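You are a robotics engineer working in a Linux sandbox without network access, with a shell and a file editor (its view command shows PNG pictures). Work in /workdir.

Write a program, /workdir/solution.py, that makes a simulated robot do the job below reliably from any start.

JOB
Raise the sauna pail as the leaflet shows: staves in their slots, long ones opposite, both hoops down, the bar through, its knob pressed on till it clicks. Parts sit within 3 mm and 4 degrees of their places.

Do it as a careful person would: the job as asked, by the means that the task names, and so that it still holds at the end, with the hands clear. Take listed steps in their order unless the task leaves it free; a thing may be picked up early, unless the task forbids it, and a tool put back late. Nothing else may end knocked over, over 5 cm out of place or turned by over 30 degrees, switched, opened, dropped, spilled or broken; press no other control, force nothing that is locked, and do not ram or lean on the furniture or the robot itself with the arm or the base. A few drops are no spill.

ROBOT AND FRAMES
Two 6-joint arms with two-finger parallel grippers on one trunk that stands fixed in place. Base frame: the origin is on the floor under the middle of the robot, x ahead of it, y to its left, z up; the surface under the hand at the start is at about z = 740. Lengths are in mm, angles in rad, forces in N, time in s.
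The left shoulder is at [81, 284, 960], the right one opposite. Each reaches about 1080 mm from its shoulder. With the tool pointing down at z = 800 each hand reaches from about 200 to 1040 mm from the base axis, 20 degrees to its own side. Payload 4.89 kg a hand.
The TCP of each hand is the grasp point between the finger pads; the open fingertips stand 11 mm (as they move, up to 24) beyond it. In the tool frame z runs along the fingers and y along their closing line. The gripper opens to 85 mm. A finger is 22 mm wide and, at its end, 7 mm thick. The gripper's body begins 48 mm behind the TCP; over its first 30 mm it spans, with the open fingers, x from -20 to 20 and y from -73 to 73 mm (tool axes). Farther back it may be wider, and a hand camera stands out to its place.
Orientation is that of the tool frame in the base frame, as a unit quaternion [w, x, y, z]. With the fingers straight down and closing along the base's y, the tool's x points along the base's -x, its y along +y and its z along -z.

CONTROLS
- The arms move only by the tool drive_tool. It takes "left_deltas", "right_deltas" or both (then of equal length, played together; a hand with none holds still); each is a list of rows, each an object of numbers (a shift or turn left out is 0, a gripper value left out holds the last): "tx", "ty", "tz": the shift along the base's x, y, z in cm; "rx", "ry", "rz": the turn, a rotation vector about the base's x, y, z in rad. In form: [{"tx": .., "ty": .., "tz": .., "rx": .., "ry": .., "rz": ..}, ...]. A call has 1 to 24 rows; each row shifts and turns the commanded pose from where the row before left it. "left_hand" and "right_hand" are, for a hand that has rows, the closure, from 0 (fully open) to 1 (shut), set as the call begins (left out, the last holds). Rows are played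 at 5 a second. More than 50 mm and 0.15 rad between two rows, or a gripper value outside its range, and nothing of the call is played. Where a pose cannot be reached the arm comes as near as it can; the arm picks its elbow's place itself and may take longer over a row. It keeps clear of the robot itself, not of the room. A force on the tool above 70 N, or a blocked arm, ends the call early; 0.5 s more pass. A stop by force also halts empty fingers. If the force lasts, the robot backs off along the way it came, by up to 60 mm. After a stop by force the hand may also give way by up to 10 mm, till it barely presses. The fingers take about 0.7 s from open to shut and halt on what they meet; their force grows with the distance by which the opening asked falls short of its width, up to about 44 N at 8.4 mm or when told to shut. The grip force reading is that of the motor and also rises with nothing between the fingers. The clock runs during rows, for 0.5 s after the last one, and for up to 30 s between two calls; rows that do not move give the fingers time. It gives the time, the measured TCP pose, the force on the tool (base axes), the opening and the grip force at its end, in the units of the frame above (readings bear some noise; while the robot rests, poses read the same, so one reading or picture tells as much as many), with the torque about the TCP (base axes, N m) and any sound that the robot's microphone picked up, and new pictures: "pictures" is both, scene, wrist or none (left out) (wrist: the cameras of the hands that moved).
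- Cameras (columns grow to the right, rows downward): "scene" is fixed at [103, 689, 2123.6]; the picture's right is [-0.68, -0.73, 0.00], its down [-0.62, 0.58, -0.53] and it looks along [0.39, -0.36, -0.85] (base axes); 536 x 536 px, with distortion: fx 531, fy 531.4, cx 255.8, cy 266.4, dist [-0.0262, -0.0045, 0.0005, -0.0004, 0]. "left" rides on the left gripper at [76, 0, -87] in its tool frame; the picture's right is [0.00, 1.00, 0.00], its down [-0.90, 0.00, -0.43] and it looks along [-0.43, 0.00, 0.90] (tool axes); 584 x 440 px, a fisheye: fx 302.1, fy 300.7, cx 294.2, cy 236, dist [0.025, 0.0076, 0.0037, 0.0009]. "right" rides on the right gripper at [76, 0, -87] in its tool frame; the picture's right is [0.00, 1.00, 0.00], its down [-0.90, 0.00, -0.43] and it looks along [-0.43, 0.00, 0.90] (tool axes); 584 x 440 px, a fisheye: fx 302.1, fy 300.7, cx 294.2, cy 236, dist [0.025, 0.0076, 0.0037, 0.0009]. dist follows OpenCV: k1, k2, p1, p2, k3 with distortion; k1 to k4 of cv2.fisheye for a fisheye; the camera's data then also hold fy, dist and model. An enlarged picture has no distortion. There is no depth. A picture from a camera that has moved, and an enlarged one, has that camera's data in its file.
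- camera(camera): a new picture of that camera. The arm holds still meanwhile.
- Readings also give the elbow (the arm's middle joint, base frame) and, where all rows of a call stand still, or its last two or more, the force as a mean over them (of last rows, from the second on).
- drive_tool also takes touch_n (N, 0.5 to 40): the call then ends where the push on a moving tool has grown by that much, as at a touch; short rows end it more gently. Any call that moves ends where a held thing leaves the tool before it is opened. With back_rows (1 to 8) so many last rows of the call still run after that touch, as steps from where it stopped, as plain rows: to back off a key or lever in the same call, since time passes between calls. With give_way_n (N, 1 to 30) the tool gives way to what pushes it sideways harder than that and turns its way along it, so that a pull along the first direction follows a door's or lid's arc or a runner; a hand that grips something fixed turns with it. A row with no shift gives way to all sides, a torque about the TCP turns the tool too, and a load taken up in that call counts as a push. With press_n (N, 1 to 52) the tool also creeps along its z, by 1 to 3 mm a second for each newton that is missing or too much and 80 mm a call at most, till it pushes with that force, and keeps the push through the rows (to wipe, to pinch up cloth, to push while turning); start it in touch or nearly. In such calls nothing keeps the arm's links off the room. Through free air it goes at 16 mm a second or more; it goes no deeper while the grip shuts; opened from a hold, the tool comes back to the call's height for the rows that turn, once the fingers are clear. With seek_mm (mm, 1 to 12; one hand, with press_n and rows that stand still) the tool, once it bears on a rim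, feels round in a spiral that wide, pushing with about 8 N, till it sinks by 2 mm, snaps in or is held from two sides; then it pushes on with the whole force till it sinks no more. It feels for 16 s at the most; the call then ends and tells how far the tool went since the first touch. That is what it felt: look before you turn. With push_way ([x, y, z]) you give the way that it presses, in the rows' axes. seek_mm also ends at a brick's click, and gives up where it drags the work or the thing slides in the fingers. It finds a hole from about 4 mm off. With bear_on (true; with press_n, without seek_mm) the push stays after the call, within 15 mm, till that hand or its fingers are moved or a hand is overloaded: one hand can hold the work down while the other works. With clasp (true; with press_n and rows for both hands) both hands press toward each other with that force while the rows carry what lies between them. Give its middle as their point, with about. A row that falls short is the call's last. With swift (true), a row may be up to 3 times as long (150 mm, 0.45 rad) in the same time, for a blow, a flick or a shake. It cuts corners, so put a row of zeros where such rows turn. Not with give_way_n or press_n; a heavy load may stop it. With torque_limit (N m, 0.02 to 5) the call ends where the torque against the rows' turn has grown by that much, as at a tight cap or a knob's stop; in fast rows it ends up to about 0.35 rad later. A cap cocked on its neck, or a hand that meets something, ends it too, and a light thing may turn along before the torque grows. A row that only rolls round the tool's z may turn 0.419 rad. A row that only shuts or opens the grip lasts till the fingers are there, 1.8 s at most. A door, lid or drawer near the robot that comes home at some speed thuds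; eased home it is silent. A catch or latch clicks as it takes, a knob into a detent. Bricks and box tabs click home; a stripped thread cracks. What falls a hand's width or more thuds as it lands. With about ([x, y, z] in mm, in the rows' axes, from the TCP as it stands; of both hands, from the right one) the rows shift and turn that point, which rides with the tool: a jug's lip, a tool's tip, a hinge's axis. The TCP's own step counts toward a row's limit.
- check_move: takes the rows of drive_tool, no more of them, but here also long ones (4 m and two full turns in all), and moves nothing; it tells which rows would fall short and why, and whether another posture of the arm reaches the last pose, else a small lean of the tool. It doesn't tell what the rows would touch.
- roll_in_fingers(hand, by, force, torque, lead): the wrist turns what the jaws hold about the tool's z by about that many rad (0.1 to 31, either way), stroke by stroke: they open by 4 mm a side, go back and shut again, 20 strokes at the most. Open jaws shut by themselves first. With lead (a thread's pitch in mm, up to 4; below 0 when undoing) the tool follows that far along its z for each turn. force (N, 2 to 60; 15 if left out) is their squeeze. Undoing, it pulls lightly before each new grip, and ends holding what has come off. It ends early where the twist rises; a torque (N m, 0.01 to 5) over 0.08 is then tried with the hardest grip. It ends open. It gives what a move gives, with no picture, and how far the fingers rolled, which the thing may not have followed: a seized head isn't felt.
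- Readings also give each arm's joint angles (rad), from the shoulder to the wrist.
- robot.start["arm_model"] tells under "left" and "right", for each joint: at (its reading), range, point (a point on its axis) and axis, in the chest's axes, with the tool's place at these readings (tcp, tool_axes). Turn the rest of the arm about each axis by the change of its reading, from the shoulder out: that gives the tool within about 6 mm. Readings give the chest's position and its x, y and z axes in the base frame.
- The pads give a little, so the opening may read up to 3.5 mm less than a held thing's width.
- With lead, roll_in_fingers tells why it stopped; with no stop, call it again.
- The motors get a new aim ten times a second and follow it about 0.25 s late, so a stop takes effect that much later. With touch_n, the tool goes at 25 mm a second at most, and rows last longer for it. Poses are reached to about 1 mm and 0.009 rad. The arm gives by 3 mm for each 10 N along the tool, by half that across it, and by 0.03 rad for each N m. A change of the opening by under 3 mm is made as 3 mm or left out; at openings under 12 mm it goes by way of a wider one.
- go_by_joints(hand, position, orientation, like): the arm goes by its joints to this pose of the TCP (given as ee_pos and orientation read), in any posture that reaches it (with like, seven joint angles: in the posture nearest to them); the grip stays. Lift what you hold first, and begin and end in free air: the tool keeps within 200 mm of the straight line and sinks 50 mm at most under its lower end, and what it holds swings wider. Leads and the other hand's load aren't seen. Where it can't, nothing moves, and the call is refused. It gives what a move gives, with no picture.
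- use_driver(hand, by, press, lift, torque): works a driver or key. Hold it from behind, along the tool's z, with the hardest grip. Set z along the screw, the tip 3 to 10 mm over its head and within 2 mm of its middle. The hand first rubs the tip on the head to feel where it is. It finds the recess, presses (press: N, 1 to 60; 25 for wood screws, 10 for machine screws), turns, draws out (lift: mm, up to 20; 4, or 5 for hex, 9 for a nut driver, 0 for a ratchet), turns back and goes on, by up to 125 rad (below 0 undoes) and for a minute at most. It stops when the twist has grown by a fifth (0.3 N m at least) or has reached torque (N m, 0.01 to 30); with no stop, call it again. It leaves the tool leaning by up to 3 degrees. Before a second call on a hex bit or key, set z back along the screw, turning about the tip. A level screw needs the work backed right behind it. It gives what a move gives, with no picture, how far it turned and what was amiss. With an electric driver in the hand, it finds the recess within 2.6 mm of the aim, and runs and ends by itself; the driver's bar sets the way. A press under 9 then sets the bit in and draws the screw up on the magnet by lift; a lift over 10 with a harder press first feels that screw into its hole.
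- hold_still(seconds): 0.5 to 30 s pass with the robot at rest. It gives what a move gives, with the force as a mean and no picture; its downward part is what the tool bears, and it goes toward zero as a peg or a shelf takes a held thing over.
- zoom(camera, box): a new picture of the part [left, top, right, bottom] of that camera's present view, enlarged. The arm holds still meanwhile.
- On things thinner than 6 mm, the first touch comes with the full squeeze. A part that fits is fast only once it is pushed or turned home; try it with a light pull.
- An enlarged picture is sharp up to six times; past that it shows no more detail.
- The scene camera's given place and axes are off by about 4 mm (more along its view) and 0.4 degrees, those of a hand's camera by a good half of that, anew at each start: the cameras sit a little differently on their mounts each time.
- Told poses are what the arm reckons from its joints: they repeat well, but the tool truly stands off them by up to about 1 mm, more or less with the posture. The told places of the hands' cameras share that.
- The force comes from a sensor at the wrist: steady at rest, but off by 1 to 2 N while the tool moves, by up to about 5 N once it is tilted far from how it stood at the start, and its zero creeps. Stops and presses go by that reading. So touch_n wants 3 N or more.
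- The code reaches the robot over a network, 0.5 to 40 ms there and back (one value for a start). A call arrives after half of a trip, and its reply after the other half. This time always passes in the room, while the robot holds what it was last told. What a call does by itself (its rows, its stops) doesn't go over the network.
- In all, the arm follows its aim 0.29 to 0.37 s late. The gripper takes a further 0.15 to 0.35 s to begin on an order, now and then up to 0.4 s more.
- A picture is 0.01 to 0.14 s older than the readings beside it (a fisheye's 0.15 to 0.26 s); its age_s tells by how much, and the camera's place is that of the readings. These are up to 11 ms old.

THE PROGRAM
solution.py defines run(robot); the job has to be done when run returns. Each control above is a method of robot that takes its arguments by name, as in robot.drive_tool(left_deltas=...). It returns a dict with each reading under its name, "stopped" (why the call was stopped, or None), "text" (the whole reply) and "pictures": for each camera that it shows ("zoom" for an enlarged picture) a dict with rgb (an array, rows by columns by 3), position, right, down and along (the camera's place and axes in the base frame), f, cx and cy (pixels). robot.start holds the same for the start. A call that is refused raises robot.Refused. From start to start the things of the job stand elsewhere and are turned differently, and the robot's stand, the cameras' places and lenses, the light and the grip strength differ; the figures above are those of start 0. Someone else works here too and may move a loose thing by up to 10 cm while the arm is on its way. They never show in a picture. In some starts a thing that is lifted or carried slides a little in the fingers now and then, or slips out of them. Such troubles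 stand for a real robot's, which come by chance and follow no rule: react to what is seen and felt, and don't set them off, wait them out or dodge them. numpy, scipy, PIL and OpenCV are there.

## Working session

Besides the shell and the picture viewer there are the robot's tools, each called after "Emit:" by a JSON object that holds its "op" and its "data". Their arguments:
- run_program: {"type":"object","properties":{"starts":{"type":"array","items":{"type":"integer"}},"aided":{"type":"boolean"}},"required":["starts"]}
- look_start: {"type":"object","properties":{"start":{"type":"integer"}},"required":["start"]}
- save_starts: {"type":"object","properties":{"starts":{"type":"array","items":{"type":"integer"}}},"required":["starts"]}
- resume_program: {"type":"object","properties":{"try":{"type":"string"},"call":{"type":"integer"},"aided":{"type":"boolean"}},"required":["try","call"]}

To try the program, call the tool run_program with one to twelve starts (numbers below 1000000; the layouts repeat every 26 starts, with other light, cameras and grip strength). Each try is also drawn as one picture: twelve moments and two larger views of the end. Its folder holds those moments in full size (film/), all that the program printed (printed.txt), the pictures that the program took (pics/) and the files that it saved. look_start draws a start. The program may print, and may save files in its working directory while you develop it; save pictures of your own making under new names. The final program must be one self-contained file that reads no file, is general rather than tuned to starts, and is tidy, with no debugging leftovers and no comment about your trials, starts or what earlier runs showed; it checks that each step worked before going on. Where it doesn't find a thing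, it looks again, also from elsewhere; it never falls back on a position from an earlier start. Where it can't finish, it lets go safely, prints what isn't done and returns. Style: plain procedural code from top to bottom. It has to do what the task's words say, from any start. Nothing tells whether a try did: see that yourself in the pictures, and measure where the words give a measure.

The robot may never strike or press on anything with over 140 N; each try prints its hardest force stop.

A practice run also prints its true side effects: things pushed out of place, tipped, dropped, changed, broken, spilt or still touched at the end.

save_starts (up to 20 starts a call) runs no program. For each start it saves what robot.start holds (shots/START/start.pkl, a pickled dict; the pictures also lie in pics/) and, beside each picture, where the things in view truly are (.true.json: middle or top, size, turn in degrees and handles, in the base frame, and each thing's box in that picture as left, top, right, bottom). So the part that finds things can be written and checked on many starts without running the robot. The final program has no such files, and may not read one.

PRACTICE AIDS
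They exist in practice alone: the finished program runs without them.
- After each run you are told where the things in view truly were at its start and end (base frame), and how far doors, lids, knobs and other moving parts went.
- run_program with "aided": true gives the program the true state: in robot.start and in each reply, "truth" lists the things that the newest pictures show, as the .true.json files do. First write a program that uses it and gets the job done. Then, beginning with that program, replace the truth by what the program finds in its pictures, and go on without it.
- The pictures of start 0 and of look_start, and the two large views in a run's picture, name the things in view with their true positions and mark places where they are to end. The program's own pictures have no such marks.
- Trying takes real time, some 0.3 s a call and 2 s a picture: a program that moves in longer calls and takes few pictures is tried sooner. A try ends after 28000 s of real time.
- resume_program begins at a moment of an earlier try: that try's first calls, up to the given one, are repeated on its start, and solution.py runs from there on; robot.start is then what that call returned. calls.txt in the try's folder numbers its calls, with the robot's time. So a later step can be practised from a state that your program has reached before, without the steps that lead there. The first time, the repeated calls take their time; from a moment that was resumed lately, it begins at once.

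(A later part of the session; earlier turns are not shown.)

```bash
cd /workdir; sed -n 1,340p dev/p8_stave.py
```

```text
# ---------------------------------------------------------------- looking
class Trouble(Exception):
    """A step didn't go as planned."""


def move(robot, goals, widths=None, still=1):
    arrived = all(T is not None for T in goals.values()) and travel(robot, goals, widths, still)
    for hand in goals:
        if arms[hand]["held"]:
            require_hold(hand)
    if not arrived:
        raise Trouble("the arms found no way")


def calibrate(robot, hand):
    """Learns from views of the slots how the hand's camera sits, and where the base is for this arm."""
    centre, side, views = world["base"][:3, 3], SIDE[hand], []
    q = inverse(hand, pose_of(centre + [-60, 60 * side, 150], axes_from(-EZ, EY)))[0]
    for roll, eye in ((-2.3, (0, 0, 260)), (-0.8, (-170, 0, 230)), (-0.8, (0, 0, 260)), (0.8, (0, 0, 260)),
                      (0.8, (-30, 170 * side, 230)), (2.3, (0, 0, 260))):
        T = look_pose(hand, centre, centre + eye, start=np.append(q[:5], roll))
        if T is not None and travel(robot, {hand: T}, still=2):
            views.append(take_view(robot, hand, around(centre, 102)))
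    for _ in range(2):
        world["bases"][hand] = fit_mount(hand, views) if views else None
    if world["bases"][hand] is None:
        raise Trouble("the base's slots weren't seen clearly")


def survey(robot, rows=2):
    """Views of the whole bench, which is split into patches: a list of their centres, radii and views."""
    patches, steps = [], np.arange(rows) - (rows - 1) / 2
    ways, radius = heading(0.7 * world["surveys"] + np.pi * np.array([1, 1 / 3, -1 / 3])), 430 / rows
    world["surveys"] += 1
    for k, y in enumerate(640 / rows * steps):
        for x in 50 + 560 / rows * steps[::(-1) ** k]:
            centres = {hand: world["base"][:3, 3] + [x, 320 * SIDE[hand] + y, -10] for hand in HANDS}
            views = {hand: [] for hand in HANDS}
            for eye in (280 * ways + 800 * EZ) / rows:
                goals = {hand: look_pose(hand, centre, centre + eye) for hand, centre in centres.items()}
                goals = {hand: T for hand, T in goals.items() if T is not None}
                if travel(robot, goals, {hand: OPEN for hand in HANDS}, still=2):
                    for hand in goals:
                        views[hand].append(take_view(robot, hand, around(centres[hand], radius)))
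            patches += [(centres[hand], radius, views[hand]) for hand in HANDS if len(views[hand]) > 1]
    if not patches:
        raise Trouble("no place to look at the bench from")
    return patches


def take_stock(robot, rows=2):
    """Surveys the bench and enters all that stands or lies on it."""
    patches = survey(robot, rows)
    views = [view for _, _, some in patches for view in some]
    if not world["fixed"]:
        find_fixed(views)
    find_easel(views)
    found = [stave for centre, radius, some in patches for stave in find_staves(
        some, centre, radius, [view for other, _, more in patches if other is not centre for view in more])
        ] if len(world["placed"]) < SLOTS else []
    world["staves"], world["fresh"] = [], []
    for stave in sorted(found, key=lambda stave: -stave["grade"]):
        if not any(clash(other, stave) for other in world["staves"]):
            world["staves"].append(stave)
    trace("survey", len(world["staves"]), "views", views[0]["n"], [(s["kind"][0], *stave_centre(s).round().tolist(), round(float(s["grade"]), 2)) for s in world["staves"]])  #DEV
    for name in MODELS:
        if name not in world["fitted"]:
            guesses = level_guesses(name, views, world["base"][:3, 3] + 60 * EX, np.array([360, 680]))
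            grade, T = find_thing(name, views, guesses)
            if grade > 0.5:
                world["things"][name] = T


def look_at(robot, hand, centre, radius, height=260.0):
    """Three views, from different sides, of what lies within the radius round centre."""
    back, views = unit((arms[hand]["root"] - centre) * [1, 1, 0]), []
    for angle in (1.9, 0.0, -1.9):
        eye = centre + 0.38 * height * rotation(angle * EZ) @ back + height * EZ
        T = look_pose(hand, centre, eye)
        if T is not None and travel(robot, {hand: T}, {hand: OPEN}, still=2):
            views.append(take_view(robot, hand, around(centre, radius)))
    if len(views) < 2:
        raise Trouble("no place to look from")
    return views


def look_for_staves(robot, hand, centre, radius=125.0):
    """Brings the list of loose staves up to date round centre, and marks those just seen."""
    centre = np.append(centre[:2], TABLE + 15)
    views = look_at(robot, hand, centre, radius, max(260, 1.9 * radius))

    def shown(stave):
        return np.mean([in_picture(view, project(view, stave_core(stave))).mean() for view in views])

    seen = [stave for stave in find_staves(views, centre, radius) if shown(stave) > 0.8]
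    kept = [stave for stave in world["staves"] if shown(stave) < 0.9 and not any(clash(other, stave) for other in seen)]
    world["staves"], world["fresh"] = seen + kept, seen
    trace("look", hand, centre[:2], "views", views[0]["n"], "left", len(world["staves"]), [(s["kind"][0], *stave_centre(s).round().tolist(), round(float(s["grade"]), 2)) for s in seen])  #DEV


def pail_view(robot, hand, points):
    """A view of points at the pail; they and the view's camera are in the pail's frame."""
    view = take_view(robot, hand, apply(world["bases"][hand], points))
    view["told"] = invert(world["bases"][hand]) @ view["told"]
    return view


def view_pail(robot, points, eyes):
    """Views of points at the pail from eyes, given as hand and place from the points' middle."""
    target, views = (points.min(0) + points.max(0)) / 2, []
    for hand, eye in eyes:
        base, other = world["bases"][hand], OTHER[hand]
        other_q = posture(other)[None] if arms[other]["engaged"] else None
        T = look_pose(hand, apply(base, target), apply(base, target + eye), other_q=other_q)
        if T is not None and travel(robot, {hand: T}, {hand: OPEN}, still=2):
            views.append(pail_view(robot, hand, points))
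    if len(views) < 2:
        raise Trouble("no place to look at the pail from")
    return views


def spot_turn(views):
    """Grade and pose, in the pail's frame as it was, of the base with the staves that stand in it."""
    model = joined([(STANDING[world["placed"][slot]] if slot in world["placed"] else SLOT, slot_frame(slot))
                    for slot in range(SLOTS)])
    model["pivot"], spread = np.zeros(3), (0.2, 0.2, 0.2, 0.001, 0.001, 0.03)
    fits = [fit_model(model, turned(angle * EZ), views, (2.5, 1.5, 1.0), 0, spread) for angle in 0.04 * np.arange(-5, 6)]
    T, grade = max(fits, key=lambda fit: fit[1])
    trace("base views", views[0]["n"], round(grade, 2), T[:3, 3], "deg", round(np.degrees(T[1, 0]), 2), np.array([g for _, g in fits]))  #DEV
    return grade, T


def look_at_base(robot):
    """Brings the base's pose up to date, for it can turn between its cleats. Gives the views."""
    free = [hand for hand in HANDS if not arms[hand]["held"]]
    move(robot, {hand: rest_pose(hand) for hand in HANDS})
    eyes = [(hand, (x, y * SIDE[hand], 270)) for (x, y), hand in zip(((-150, 60), (30, 150), (0, -20), (-150, -110)), 4 * free)]
    views = view_pail(robot, np.vstack([around(z * EZ, 104) for z in (0, TOP["short"])]), eyes)
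    grade, T = spot_turn(views)
    world["base in doubt"] = False
    if grade > 0.35 and abs(T[1, 0]) > 0.008:
        turn = turned(np.arctan2(T[1, 0], T[0, 0]) * EZ)
        world["base"], world["bases"] = world["base"] @ turn, {hand: base @ turn for hand, base in world["bases"].items()}
        for view in views:
            view["told"] = invert(turn) @ view["told"]
    return views


# ---------------------------------------------------------------- holding
def hold(hand, kind, grip, width, lead=0.03):
    """Notes that the hand holds a thing whose pose in the tool frame is grip.

    By lead the pictures so far favour this way round of the thing over the others.
    """
    arms[hand]["held"] = {"kind": kind, "grip": grip, "width": width, "lead": lead}
    arms[hand]["load"] = carried_balls(grip, load_balls(kind))


def load_balls(kind):
    if kind in HOOP_SIZES:
        return np.hstack([circle(93)[::4] + 10 * EZ, np.full((24, 1), 16)])
    if kind in STAVES:
        return np.stack(grid([0], [-9, 9], np.append(np.arange(-2, TOP[kind] - 8, 12), TOP[kind] - 8), [11]), -1)
    return np.stack(grid([0], [0], np.arange(-9, BAR_LENGTH, 12) if kind == "bar" else [10], [12]), -1)


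def holder():
    """The hand that has a load, if any."""
    return next((hand for hand in HANDS if arms[hand]["held"]), None)


def holds(hand):
    held = arms[hand]["held"]
    return held is not None and -4.5 < arms[hand]["width"] - held["width"] < 3.5


def require_hold(hand):
    if not holds(hand):
        raise Trouble("the part slipped out of the %s hand" % hand)


def forget_load(hand):
    arms[hand].update(held=None, load=np.zeros((0, 4)), engaged=False)


def between_pads(kind, grip, width):
    """The grip of a part once the pads have squared and centred it."""
    if kind in HOOP_SIZES:
        wall = apply(grip, unit(invert(grip)[:3, 3] * [1, 1, 0]) * np.mean(HOOP_SIZES[kind][:2]))
        return shift(y=-wall[1]) @ grip
    if kind not in STAVES:
        return shift(y=-grip[1, 3]) @ grip
    across = grip[:3, int(width > 25)]
    across = across * np.sign(across[1])
    grip = turned(np.cross(across, EY) * np.arccos(min(1.0, across[1])) / (length(np.cross(across, EY)) + 1e-9)) @ grip
    return shift(y=-apply(grip, np.array([-1.5 * (width < 12.5), 0, 0]))[1]) @ grip


def held_pose(hand):
    return arms[hand]["pose"] @ arms[hand]["held"]["grip"]


def fit_held(held, tool, T, views, slipped=False):
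    """Pose and grade of a held part as the views show it near T, or else where it may have slipped to from there."""
    kind, by_faces = held["kind"], held["kind"] in STAVES and held["width"] < 12.5
    sign, spread = (0.5, (6, 6, 6, 0.1, 0.1, 0.001 if by_faces else 0.15)) if kind in STAVES else (0, (6, 6, 6, 0.03, 0.03, 0.001))
    starts = [tool @ between_pads(kind, invert(tool) @ T, held["width"]) if by_faces else T]
    if slipped:
        slips = [turned(angle * tool[:3, 1], tool[:3, 3]) @ starts[0] @ shift(z=way)
                 for angle, way in zip(*grid([0, -0.12, 0.12, -0.26, 0.26, -0.42, 0.42], [0, -9, 9, -20, 20]))]
        rough = [fit_model(PARTS[kind], slip, views, (7, 4, 2.5), sign, spread) for slip in slips]
        starts = [start for start, _ in sorted(rough, key=lambda fit: -fit[1])[:2]]
    found, grade = max((fit_model(PARTS[kind], start, views, (5 - slipped, 3, 1.8, 1.0), sign, spread) for start in starts),
                       key=lambda fit: fit[1])
    return found, grade - 0.06 * slipped


def locate_held(robot, holder, judge):
    """Looks with both cameras how a part sits in the hand. Gives its pose as the judge's arm reckons."""
    held = arms[holder]["held"]
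    kind, T, tool = held["kind"], held_pose(holder), arms[holder]["pose"]
    views = [take_view(robot, hand, surroundings(kind, T, 18)) for hand in (judge, OTHER[judge])]
    views[1]["told"] = pose_of((world["bases"][judge] - world["bases"][OTHER[judge]])[:3, 3]) @ views[1]["told"]
    middle = pose_of(middle_of(kind))
    flips = FLIPS if kind in STAVES else FLIPS[::2] if kind == "knob" else FLIPS[:1]
    starts = [T @ middle @ np.diag(signs + (1,)) @ invert(middle) for signs in flips]
    fits = [fit_held(held, tool, start, views) for start in starts]
    if max(grade for _, grade in fits) < 0.6:
        fits = [max(fit, fit_held(held, tool, start, views, True), key=lambda fit: fit[1]) for fit, start in zip(fits, starts)]
    scores = np.array([grade + held["lead"] * (k == 0) for k, (_, grade) in enumerate(fits)])
    found, grade = fits[scores.argmax()]
    d = invert(T) @ found; trace("held", holder, judge, "views", views[0]["n"], kind, round(grade, 2), d[:3, 3], np.degrees(turn_between(np.eye(4), d)), "w", arms[holder]["width"], scores)  #DEV
    if grade < 0.36:
        raise Trouble("the part in the hand wasn't seen clearly")
    hold(holder, kind, invert(tool) @ found, held["width"], scores.max() - np.sort(np.append(scores, 0))[-2])
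    return found


# ---------------------------------------------------------------- picking up and putting down
def reach_down(robot, hand, T, force=5.0, still=0):
    """Moves gently to T and stops at a touch. Gives the way that was left."""
    reply = go(robot, hand, T, step=5.0, touch_n=force, still=still)
    left = length((T - arms[hand]["pose"])[:3, 3]) if reply["stopped"] else 0.0
    if reply["stopped"]: trace("   touched", hand, "left", round(left, 1), arms[hand]["force"])  #DEV
    return left


def feel_down(robot, hand, T, most, still=0):
    """Takes the empty fingers to T. Where they stop more than most short of it, the place is noted as taken."""
    left = reach_down(robot, hand, T, still=still)
    if left > most:
        half, tip = arms[hand]["width"] / 2, fingertip(arms[hand]["width"])
        world["bumps"] += [box(arms[hand]["pose"], (-10, y - 3, tip), (10, y + 3, tip + left)) for y in (-half - 4, half + 4)]
        raise Trouble("the fingers met something on their way down")
    return left


def trim(robot, hand, T, point, trimmed=np.eye(4), way=EZ):
    """Shifts the aim from trimmed @ T till a point of the tool is read in line, along way, with its place at T."""
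    for _ in range(3):
        miss = apply(T, point) - apply(arms[hand]["pose"], point)
        miss -= way * (miss @ way)
        trace("      trim", miss, arms[hand]["force"])  #DEV
        if length(miss) < 0.6 or length(arms[hand]["force"]) > 4:
            break
        trimmed = pose_of(0.8 * miss) @ trimmed
        go(robot, hand, trimmed @ T, still=1)
    return trimmed


def back_off(robot, hand, back=35.0, up=55.0):
    T = arms[hand]["aim"] @ shift(z=-back)
    go(robot, hand, T, shift(z=up) @ T)


def take(robot, kind, S, plan, covers=()):
    """Shuts the fingers on the part that is at the pose S, after a last look at it."""
    if not np.isfinite(plan["cost"]):
        raise Trouble("a part can't be taken where it is")
    hand, T = plan["hand"], plan["tool"]
    trace("pick", hand, kind, apply(S, middle_of(kind)), round(plan["cost"], 1), plan.get("info"), plan["opening"])  #DEV
    move(robot, {hand: approach(T)[0]}, {hand: plan["opening"]})
    feel_down(robot, hand, approach(T)[1], 1.0, still=1)
    view, upright = take_view(robot, hand, surroundings(kind, S, 10)), np.abs(S[2, :3]) > 0.7
    spread = np.append(2 - 1.7 * upright, 0.001 + 0.02 * upright)
    found, grade = fit_model(PARTS[kind], S, [view], (4, 2.5, 1.5), int(kind in STAVES), spread, covers)
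    drift = apply(found, middle_of(kind)) - apply(S, middle_of(kind))
    trace("   check view", view["n"], round(grade, 2), drift)  #DEV
    if grade < 0.4 or length(drift) > 5:
        raise Trouble("the part isn't where it was")
    S, T = pose_of(drift * [1, 1, 0]) @ S, pose_of(drift * [1, 1, 0]) @ T
    feel_down(robot, hand, approach(T)[2], 1.0)
    if feel_down(robot, hand, T, 4.5):
        go(robot, hand, arms[hand]["aim"] @ shift(z=-2.0))
    set_width(robot, hand, 0)
    world["taken at"] = arms[hand]["pose"]
    hold(hand, kind, between_pads(kind, invert(arms[hand]["pose"]) @ S, plan["width"]), plan["width"])
    trace("   shut", arms[hand]["width"], arms[hand]["force"])  #DEV


def pick_up(robot, kind, S, plan, covers=()):
    take(robot, kind, S, plan, covers)
    hand = plan["hand"]
    if holds(hand):
        go(robot, hand, shift(z=20) @ arms[hand]["aim"], step=7.0)
        go(robot, hand, shift(z=55) @ arms[hand]["aim"], step=20.0)
    if not holds(hand):
        raise Trouble("the part didn't stay in the fingers")


def drag(robot, plan):
    """Presses on a stave with the shut fingertips and draws it along."""
    hand, T = plan["hand"], plan["tool"]
    trace("drag", hand, T[:3, 3], T[:3, 2], plan["way"], round(plan["cost"], 1))  #DEV
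    move(robot, {hand: approach(T)[0]}, {hand: 0})
    feel_down(robot, hand, approach(T)[2], 1.0)
    if not 0 < reach_down(robot, hand, T @ shift(z=7), 4.0) < 18:
        raise Trouble("the stave wasn't felt where it was seen")
    go(robot, hand, pose_of(plan["way"]) @ arms[hand]["aim"], step=5.0, press_n=8.0, push_way=[0, 0, -1])
    trace("   dragged", arms[hand]["pose"][:3, 3], arms[hand]["force"])  #DEV
    back_off(robot, hand)


def park(robot, hand, T):
    """Lays what the hand holds down, with the tool at T."""
    held = arms[hand]["held"]
    if T is None:
        raise Trouble("there is no free place to lay a part down")
    trace("park", hand, T[:3, 3], T[:3, 2], (T @ held["grip"])[:3, 2])  #DEV
    move(robot, {hand: shift(z=70) @ T})
    reach_down(robot, hand, shift(z=-4) @ T, 4.0)
    require_hold(hand)
    if held["kind"] in STAVES:
        world["staves"].append({"kind": held["kind"], "pose": T @ held["grip"], "grade": 0.7})
        world["parked"].append(stave_centre(world["staves"][-1]))
    else:
        world["things"][held["kind"]] = T @ held["grip"]
    set_width(robot, hand, held["width"] + 16)
    forget_load(hand)
    back_off(robot, hand)
```

```bash
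cd /workdir; sed -n 341,641p dev/p8_stave.py; cat dev/p10_run.py
```

```text
# ---------------------------------------------------------------- handing over and standing staves
def hand_over(robot, giver, slot):
    """Passes the stave to the other hand, unless a look at it shows that another grasp is needed."""
    taker = OTHER[giver]
    for grasp, width in next_grasps(giver, slot)[:4]:
        T = meeting_pose(giver, grasp, width)
        if T is not None:
            break
    else:
        raise Trouble("the hands found no way to meet")
    planned = T @ arms[giver]["held"]["grip"] @ grasp
    trace("meet", giver, T[:3, 3], T[:3, 2], planned[:3, 2], "grasp", grasp[:3, 3], grasp[:3, 2], width)  #DEV
    move(robot, {giver: T, taker: planned @ shift(z=-60)}, {taker: width + 20}, still=2)
    S = locate_held(robot, giver, taker)
    options = [(S @ grasp, width) for grasp, width in next_grasps(giver, slot)[:12]]
    options = [(goal, opening) for goal, opening in options if opening == width and reaches(taker, goal, arms[taker]["aim"])[0]
               and length((goal - planned)[:3, 3]) < 25 and length(turn_between(goal, planned)) < 0.45]
    if not options:
        trace("   other grasp needed")  #DEV
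        return
    goal = options[0][0]
    go(robot, taker, goal @ shift(z=-55), goal @ shift(z=-38))
    if reach_down(robot, taker, goal, 6.0) > 3 or not holds(giver):
        go(robot, taker, goal @ shift(z=-60))
        raise Trouble("the second hand didn't get round the stave")
    set_width(robot, taker, 0)
    kind = arms[giver]["held"]["kind"]
    hold(taker, kind, between_pads(kind, invert(arms[taker]["pose"]) @ S, width), width, arms[giver]["held"]["lead"])
    trace("   taken", arms[taker]["width"], arms[taker]["force"], arms[giver]["force"])  #DEV
    loser = giver if holds(taker) else taker
    opening = (arms[giver]["held"]["width"] if loser == giver else width) + 20
    forget_load(loser)
    set_width(robot, loser, opening)
    go(robot, loser, arms[loser]["aim"] @ shift(z=-70))
    if loser == taker:
        raise Trouble("the second hand didn't get hold of the stave")


def ready_for(hand, slot):
    held = arms[hand]["held"]
    grasp = invert(held["grip"])
    return held["width"] < 12.5 and grasp[2, 3] > STEP + 15 and can_stand(hand, slot, grasp[None], -1.0)[0]


def push_home(robot, hand, home):
    """Presses the held stave on where it has jammed in the slot, twisting it a little. Gives how high it still is."""
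    for twist, force in ((0, 12.0), (0.02, 12.0), (-0.04, 12.0), (0.02, 18.0), (None, None)):
        height = (invert(home) @ held_pose(hand))[2, 3]
        if twist is None or not 1.5 < height < TENON - 1.2 or not holds(hand):
            return height
        trace("      push", twist, force, round(height, 1), arms[hand]["force"] @ home[:3, :3])  #DEV
        go(robot, hand, turned(twist * EZ, home[:3, 3]) @ arms[hand]["aim"])
        reach_down(robot, hand, shift(z=-height - 1.5 - 0.2 * force) @ arms[hand]["aim"], force)


def find_slot(robot, hand, slot):
    """Lowers the held stave at a few places round the slot's middle till it is home. Tells whether it is."""
    _, _, over, home = way_in(hand, slot)
    grasp, ring = invert(arms[hand]["held"]["grip"]), heading(np.pi / 2 * np.array([1, 3, 2, 0]) + np.pi / 4 * world["troubles"])
    for aside in shift(*np.vstack([np.zeros(3), 2 * ring]).T):
        reach_down(robot, hand, over @ aside @ grasp, 6.0)
        trimmed = trim(robot, hand, over @ aside @ grasp, apply(invert(grasp), -TENON * EZ))
        reach_down(robot, hand, trimmed @ home @ aside @ shift(z=-4) @ grasp, 7.0)
        height = push_home(robot, hand, home)
        trace("   seat", slot, tuple(aside[:2, 3].round(1).tolist()), "lag", trimmed[:3, 3], "at", (invert(home) @ held_pose(hand))[:3, 3], "force", arms[hand]["force"] @ home[:3, :3], arms[hand]["width"])  #DEV
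        require_hold(hand)
        if height < 2.5:
            return True
        if height < TENON - 1.2:
            start = arms[hand]["aim"]
            wriggle = [turned(0.025 * (-1) ** k * EZ, home[:3, 3]) @ shift(z=2.0 * k) @ start for k in range(1, 7)]
            go(robot, hand, *wriggle, over @ grasp, step=5.0)
            break
        go(robot, hand, trimmed @ over @ aside @ grasp, step=5.0)
    return False


def stand_stave(robot, hand, slot):
    """Stands the held stave in the slot, unless a look at it shows that another grasp or way is needed."""
    kind, other, planned = arms[hand]["held"]["kind"], OTHER[hand], invert(arms[hand]["held"]["grip"])
    high, low, _, home = way_in(hand, slot)
    poses = [S @ planned for S in (high, low, home)]
    watching = watching_pose(other, apply(high, stave_middle(kind) - 10 * EZ), high[:3, 0], poses)
    move(robot, {hand: poses[0], other: watching}, {other: OPEN}, still=2)
    locate_held(robot, hand, hand)
    grasp = invert(arms[hand]["held"]["grip"])
    if not ready_for(hand, slot) or length(turn_between(grasp, planned)) > 0.2:
        trace("   not ready after look")  #DEV
        return
    go(robot, hand, high @ grasp)
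    if reach_down(robot, hand, low @ grasp, 6.0) or not find_slot(robot, hand, slot):
        out = shift(z=(arms[hand]["aim"] - low @ grasp)[2, 3].clip(0)) @ low @ grasp
        go(robot, hand, out, high @ grasp, step=12.0)
        world["base in doubt"] = True
        world["doubts"].append(home[:3, 3])
        raise Trouble("a stave didn't go into its slot")
    go(robot, hand, shift(z=1.0) @ arms[hand]["aim"])
    forget_load(hand)
    set_width(robot, hand, 22)
    world["placed"][slot] = kind
    go(robot, hand, shift(z=35) @ arms[hand]["aim"], step=12.0)
    go(robot, hand, shift(z=60) @ arms[hand]["aim"], still=1)
    check_stave(robot, slot)


def spot_stave(slot, views):
    """How clearly views in the pail's frame show the slot's stave, and how far its top is from its place."""
    kind, home = world["placed"][slot], slot_frame(slot)
    covers = [(STAVES[other], slot_frame(k)) for k, other in world["placed"].items() if k != slot]
    T, grade = max((fit_model(STANDING[kind], home @ shift(z=z), views, (3, 1.8, 1.0), 0.5, (1, 1, 2, 0.02, 0.02, 0.02), covers)
                    for z in (0, 6, 12)), key=lambda fit: fit[1] - 0.005 * fit[0][2, 3])
    off = apply(invert(home) @ T, TOP[kind] * EZ) - TOP[kind] * EZ
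    trace("   stands", slot, "views", views[0]["n"], round(float(grade), 2), off)  #DEV
    return grade, off


def check_stave(robot, slot):
    """Looks whether the stave stands in its slot, and takes it out again where it stands badly."""
    kind = world["placed"][slot]
    grade, off = spot_stave(slot, [pail_view(robot, hand, surroundings(kind, slot_frame(slot), 12)) for hand in HANDS])
    if grade < 0.5 or length(off) > 2.8 or abs(off[1]) > 1.8:
        grade, off = spot_stave(slot, look_at_base(robot))
        if grade < 0.3 or length(off) > 4.5:
            del world["placed"][slot]
            if grade < 0.3:
                world["doubts"].append((world["base"] @ slot_frame(slot))[:3, 3])
            else:
                S = world["base"] @ slot_frame(slot) @ shift(*off)
                pick_up(robot, kind, S, plan_pick({"kind": kind, "pose": S}, {hand: 0 for hand in HANDS}, scene_boxes()))
            raise Trouble("a stave doesn't stand well in its slot")


def hinders(stave, slot):
    """Whether a loose stave lies on the base, or so near the slot that it can't be taken once that is filled."""
    core, place = stave_core(stave)[:, :2], (world["base"] @ slot_frame(slot))[:2, 3]
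    if world["troubles"] > 5:
        return length(core - place).min() < 25
    return (length(core - world["base"][:2, 3]).min() < BASE_RADIUS + 2 or length(core - place).min() < 45
            or length(core.mean(0) - place) < 100)


def stave_gap(stave, others):
    """Least distance between the core of a stave and those of the others."""
    return min([length(stave_core(stave)[:, None] - stave_core(other)).min() for other in others], default=np.inf)


def count_near(stave, places):
    return sum(length(stave_centre(stave) - place) < 22 for place in places)


def wanted_staves(slot, kind):
    """Those in the slot's way, else those of its kind, else those that may hide one or be mistaken."""
    staves = world["staves"]
    suspects = [stave for stave in staves if world["searches"] and not count_near(stave, world["parked"])
                and (stave["grade"] < 0.72 or stave_gap(stave, [other for other in staves if other is not stave]) < 20)]
    return [stave for stave in staves if hinders(stave, slot)] or [stave for stave in staves if stave["kind"] == kind] or suspects


def choose_stave(slot, kind):
    """The stave to pick or drag next, for this slot or to get it out of the way, with the plan for it."""
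    staves, wanted = world["staves"], wanted_staves(slot, kind)
    hands = {hand: 4.0 * (not can_stand(OTHER[hand], slot, top_grasps(kind)[0]).any()) for hand in HANDS}

    def own_cost(stave):
        return (min(length(stave_centre(stave) - world["base"][:3, 3]), 280) / 40 + 10 * max(0, 0.62 - stave["grade"])
                - 2.5 * any(stave is other for other in world["fresh"]) + 5 * count_near(stave, world["failed"]))

    options = [(np.inf, None, None)]
    for stave in staves:
        apart = stave_gap(stave, wanted)
        if (apart == 0 or apart < 35 and not count_near(stave, world["parked"])) and not any(lies_on(other, stave) for other in staves):
            plan = plan_pick(stave, hands, scene_boxes(stave))
            options.append((plan["cost"] + own_cost(stave) + (8 + apart / 5) * (apart > 0) + 3 * count_near(stave, world["failed"]), stave, plan))
    for stave in wanted:
        if min(option[0] for option in options) > own_cost(stave) + 14:
            plan = plan_drag(stave, scene_boxes(stave))
            options.append((max(0, plan["cost"]) + own_cost(stave) + 14 + 6 * count_near(stave, world["dragged"]), stave, plan))
    return min(options, key=lambda option: option[0])[1:]


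def fetch_stave(robot, slot, kind):
    """Picks up a stave for the slot, or one that is in the way. One that can't be taken is drawn into more room."""
    for _ in range(8):
        stave, plan = choose_stave(slot, kind)
        if stave is None:
            world["searches"] += 1
            take_stock(robot, 2 if world["searches"] % 2 else 3)
            if choose_stave(slot, kind)[0] is None:
                break
        elif not any(stave is other for other in world["fresh"]):
            look_for_staves(robot, plan["hand"], stave_centre(stave), 125 + 20 * (stave["kind"] == "long"))
        else:
            covers = [(STAVES[other["kind"]], other["pose"]) for other in world["fresh"] if other is not stave]
            world["fresh"], world["doubts"] = [], [stave_centre(stave)]
            world["dragged" if "way" in plan else "failed"].append(stave_centre(stave))
            if "way" in plan:
                drag(robot, plan)
            else:
                pick_up(robot, stave["kind"], stave["pose"], plan, covers)
                world["staves"], world["doubts"] = [other for other in world["staves"] if other is not stave], []
                world["failed"].pop()
            return
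    raise Trouble("no %s stave was found that can be taken" % kind)


def recover(robot):
    """After trouble: opens hands that hold nothing sure, raises them and notes where a load may have fallen."""
    for hand in HANDS:
        drive(robot, {hand: []}, still=1)
        held = arms[hand]["held"]
        if held and not holds(hand):
            world["doubts"].append(arms[hand]["pose"][:3, 3])
            forget_load(hand)
            set_width(robot, hand, max(arms[hand]["width"], held["width"]) + 12)
        if room_gap(hand, posture(hand), obstacles())[0] < 10 and not arms[hand]["engaged"]:
            back_off(robot, hand, 0 if arms[hand]["held"] else 25, 60)
    if world["troubles"] > 1:
        travel(robot, {hand: rest_pose(hand) for hand in HANDS if not arms[hand]["engaged"]})


def fill_slot(robot, slot, kind):
    """One move towards having a stave stand in the slot."""
    hand = holder()
    if hand:
        require_hold(hand)
    if world["base in doubt"]:
        look_at_base(robot)
    elif hand is None and world["troubles"] >= 3 * world["stocks"] + 3:
        world["stocks"] += 1
        take_stock(robot)
    elif world["doubts"]:
        place = world["doubts"].pop()
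        look_for_staves(robot, OTHER[hand] if hand else "left" if place[1] > 0 else "right", place, 200.0)
    elif hand is None:
        fetch_stave(robot, slot, kind)
    elif arms[hand]["held"]["kind"] != kind or any(hinders(stave, slot) for stave in world["staves"]):
        if abs(arms[hand]["held"]["grip"][2, 2]) < 0.8:
            park(robot, hand, next(parking_poses(hand), None))
        else:
            hand_over(robot, hand, None)
    elif ready_for(hand, slot):
        stand_stave(robot, hand, slot)
    else:
        hand_over(robot, hand, slot)


def next_slot():
    """The slot to fill next, in the leaflet's order, and its kind of stave."""
    for kind, fronts in (("long", ([4], [12])), ("short", ([3, 2, 1, 0], [13, 14, 15, 0])), ("short", ([5, 6, 7, 8], [11, 10, 9, 8]))):
        slots = [next((slot for slot in front if slot not in world["placed"]), None) for front in fronts]
        slots = [slot for slot in slots if slot is not None]
        if slots:
            return min(slots, key=lambda slot: (slot % 8 == 0, sum(hinders(stave, slot) for stave in world["staves"]))), kind


def raise_staves(robot):
    while len(world["placed"]) < SLOTS:
        slot, kind = next_slot()
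        trace("=== slot", slot, kind, "calls", world["calls"])  #DEV
        snapshot()  #DEV
        world.update(troubles=0, searches=0, stocks=0, bumps=[], fresh=[])
        for _ in range(80):
            try:
                fill_slot(robot, slot, kind)
            except Trouble as trouble:
                trace("TROUBLE", trouble)  #DEV
                world["troubles"] += 1
                if world["troubles"] > 11:
                    raise
                recover(robot)
            if slot in world["placed"]:
                break
        else:
            raise Trouble("a stave couldn't be stood in its slot")
    world.update(staves=[], bumps=[], doubts=[])


def get_ready(robot):
    world.update({"mount": {}, "bases": {}, "layer": 130.0, "surveys": 0, "troubles": 0, "heard": "", "base in doubt": False,
                  "fixed": [], "bumps": [], "staves": [], "failed": [], "dragged": [], "doubts": [], "parked": [], "placed": {},
                  "things": {}, "fitted": [], "at pail": None, "pressed at": 0.0, "from above": False, "presses": 0})
    for hand in HANDS:
        arms[hand] = {"lens": make_view(robot.start["pictures"][hand], hand), "held": None, "load": np.zeros((0, 4)), "engaged": False,
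                      "root": np.array(robot.start["arm_model"][hand]["point"][0]) + robot.start["chest position"]}
    read(robot.start)
    for hand in HANDS:
        arms[hand]["aim"] = arms[hand]["pose"]
    world["base"] = max((spot_base(arms[hand]["lens"]) for hand in HANDS), key=lambda found: found[0])[1]
    world["easel"] = [box(pose_of(world["base"][:3, 3]), (180, -330, -20), (450, 330, 240))]
    for hand in HANDS:
        calibrate(robot, hand)
    world["base"] = pose_of(sum(world["bases"].values())[:3, 3] / 2, world["bases"]["left"][:3, :3])
    take_stock(robot)
    if "bar" in world["things"]:
        T = world["things"]["bar"]
        rest = pose_of(apply(T, 91 * EZ) * [1, 1, 0] + TABLE * EZ, axes_from(EZ, T[:3, 2]))
        world["fixed"] += [box(rest, (-17, -68, 0), (17, 68, 9))] + [box(rest, (-17, y - 9, 0), (17, y + 9, 24)) for y in (-58, 58)]
        world["staves"] = [stave for stave in world["staves"] if has_room(stave)]
    world["layer"] = 45.0


# ---------------------------------------------------------------- the job
STEPS = {"wide": fit_hoop, "narrow": fit_hoop, "bar": thread_bar, "knob": press_knob, "pail": true_up}


def finish_pail(robot):
    """Makes the moves of the first step that isn't done, and recovers from trouble, till all are done."""
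    troubles = {name: 0 for name in STEPS}
    for _ in range(80):
        name = next((name for name in STEPS if name not in world["fitted"]), None)
        if name is None:
            return
        trace("===", name, "calls", world["calls"])  #DEV
        snapshot()  #DEV
        world["troubles"] = troubles[name]
        try:
            if world["base in doubt"] and not any(arms[hand]["engaged"] for hand in HANDS):
                look_at_base(robot)
            STEPS[name](robot, name)
        except Trouble as trouble:
            trace("TROUBLE", trouble)  #DEV
            world["troubles"] = troubles[name] = troubles[name] + 1
            if troubles[name] > 8:
                raise
            recover(robot)
        if name in world["fitted"]:
            world.update({"bumps": [], "doubts": [], "base in doubt": name == "narrow"})
    raise Trouble("the %s didn't come to sit in its place" % NAMES[name])


def withdraw(robot):
    """Empties the hands and takes them clear of the work."""
    for hand in HANDS:
        if holds(hand):
            set_down(robot, hand)
        forget_load(hand)
    if "base" in world:
        travel(robot, {hand: rest_pose(hand) for hand in HANDS}, {hand: OPEN for hand in HANDS})


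def run(robot):
    try:
        get_ready(robot)
        raise_staves(robot)
        finish_pail(robot)
        print("The pail is raised.")
    except (Trouble, robot.Refused) as trouble:
        missing = ["%d staves" % (SLOTS - len(world["placed"]))] * (len(world["placed"]) < SLOTS)
        missing += [NAMES[name] for name in STEPS if name not in world["fitted"]]
        print("Stopped, as %s. Not done: %s." % (trouble, ", ".join(missing)))
    withdraw(robot)
    trace("END", world["calls"])  #DEV
```

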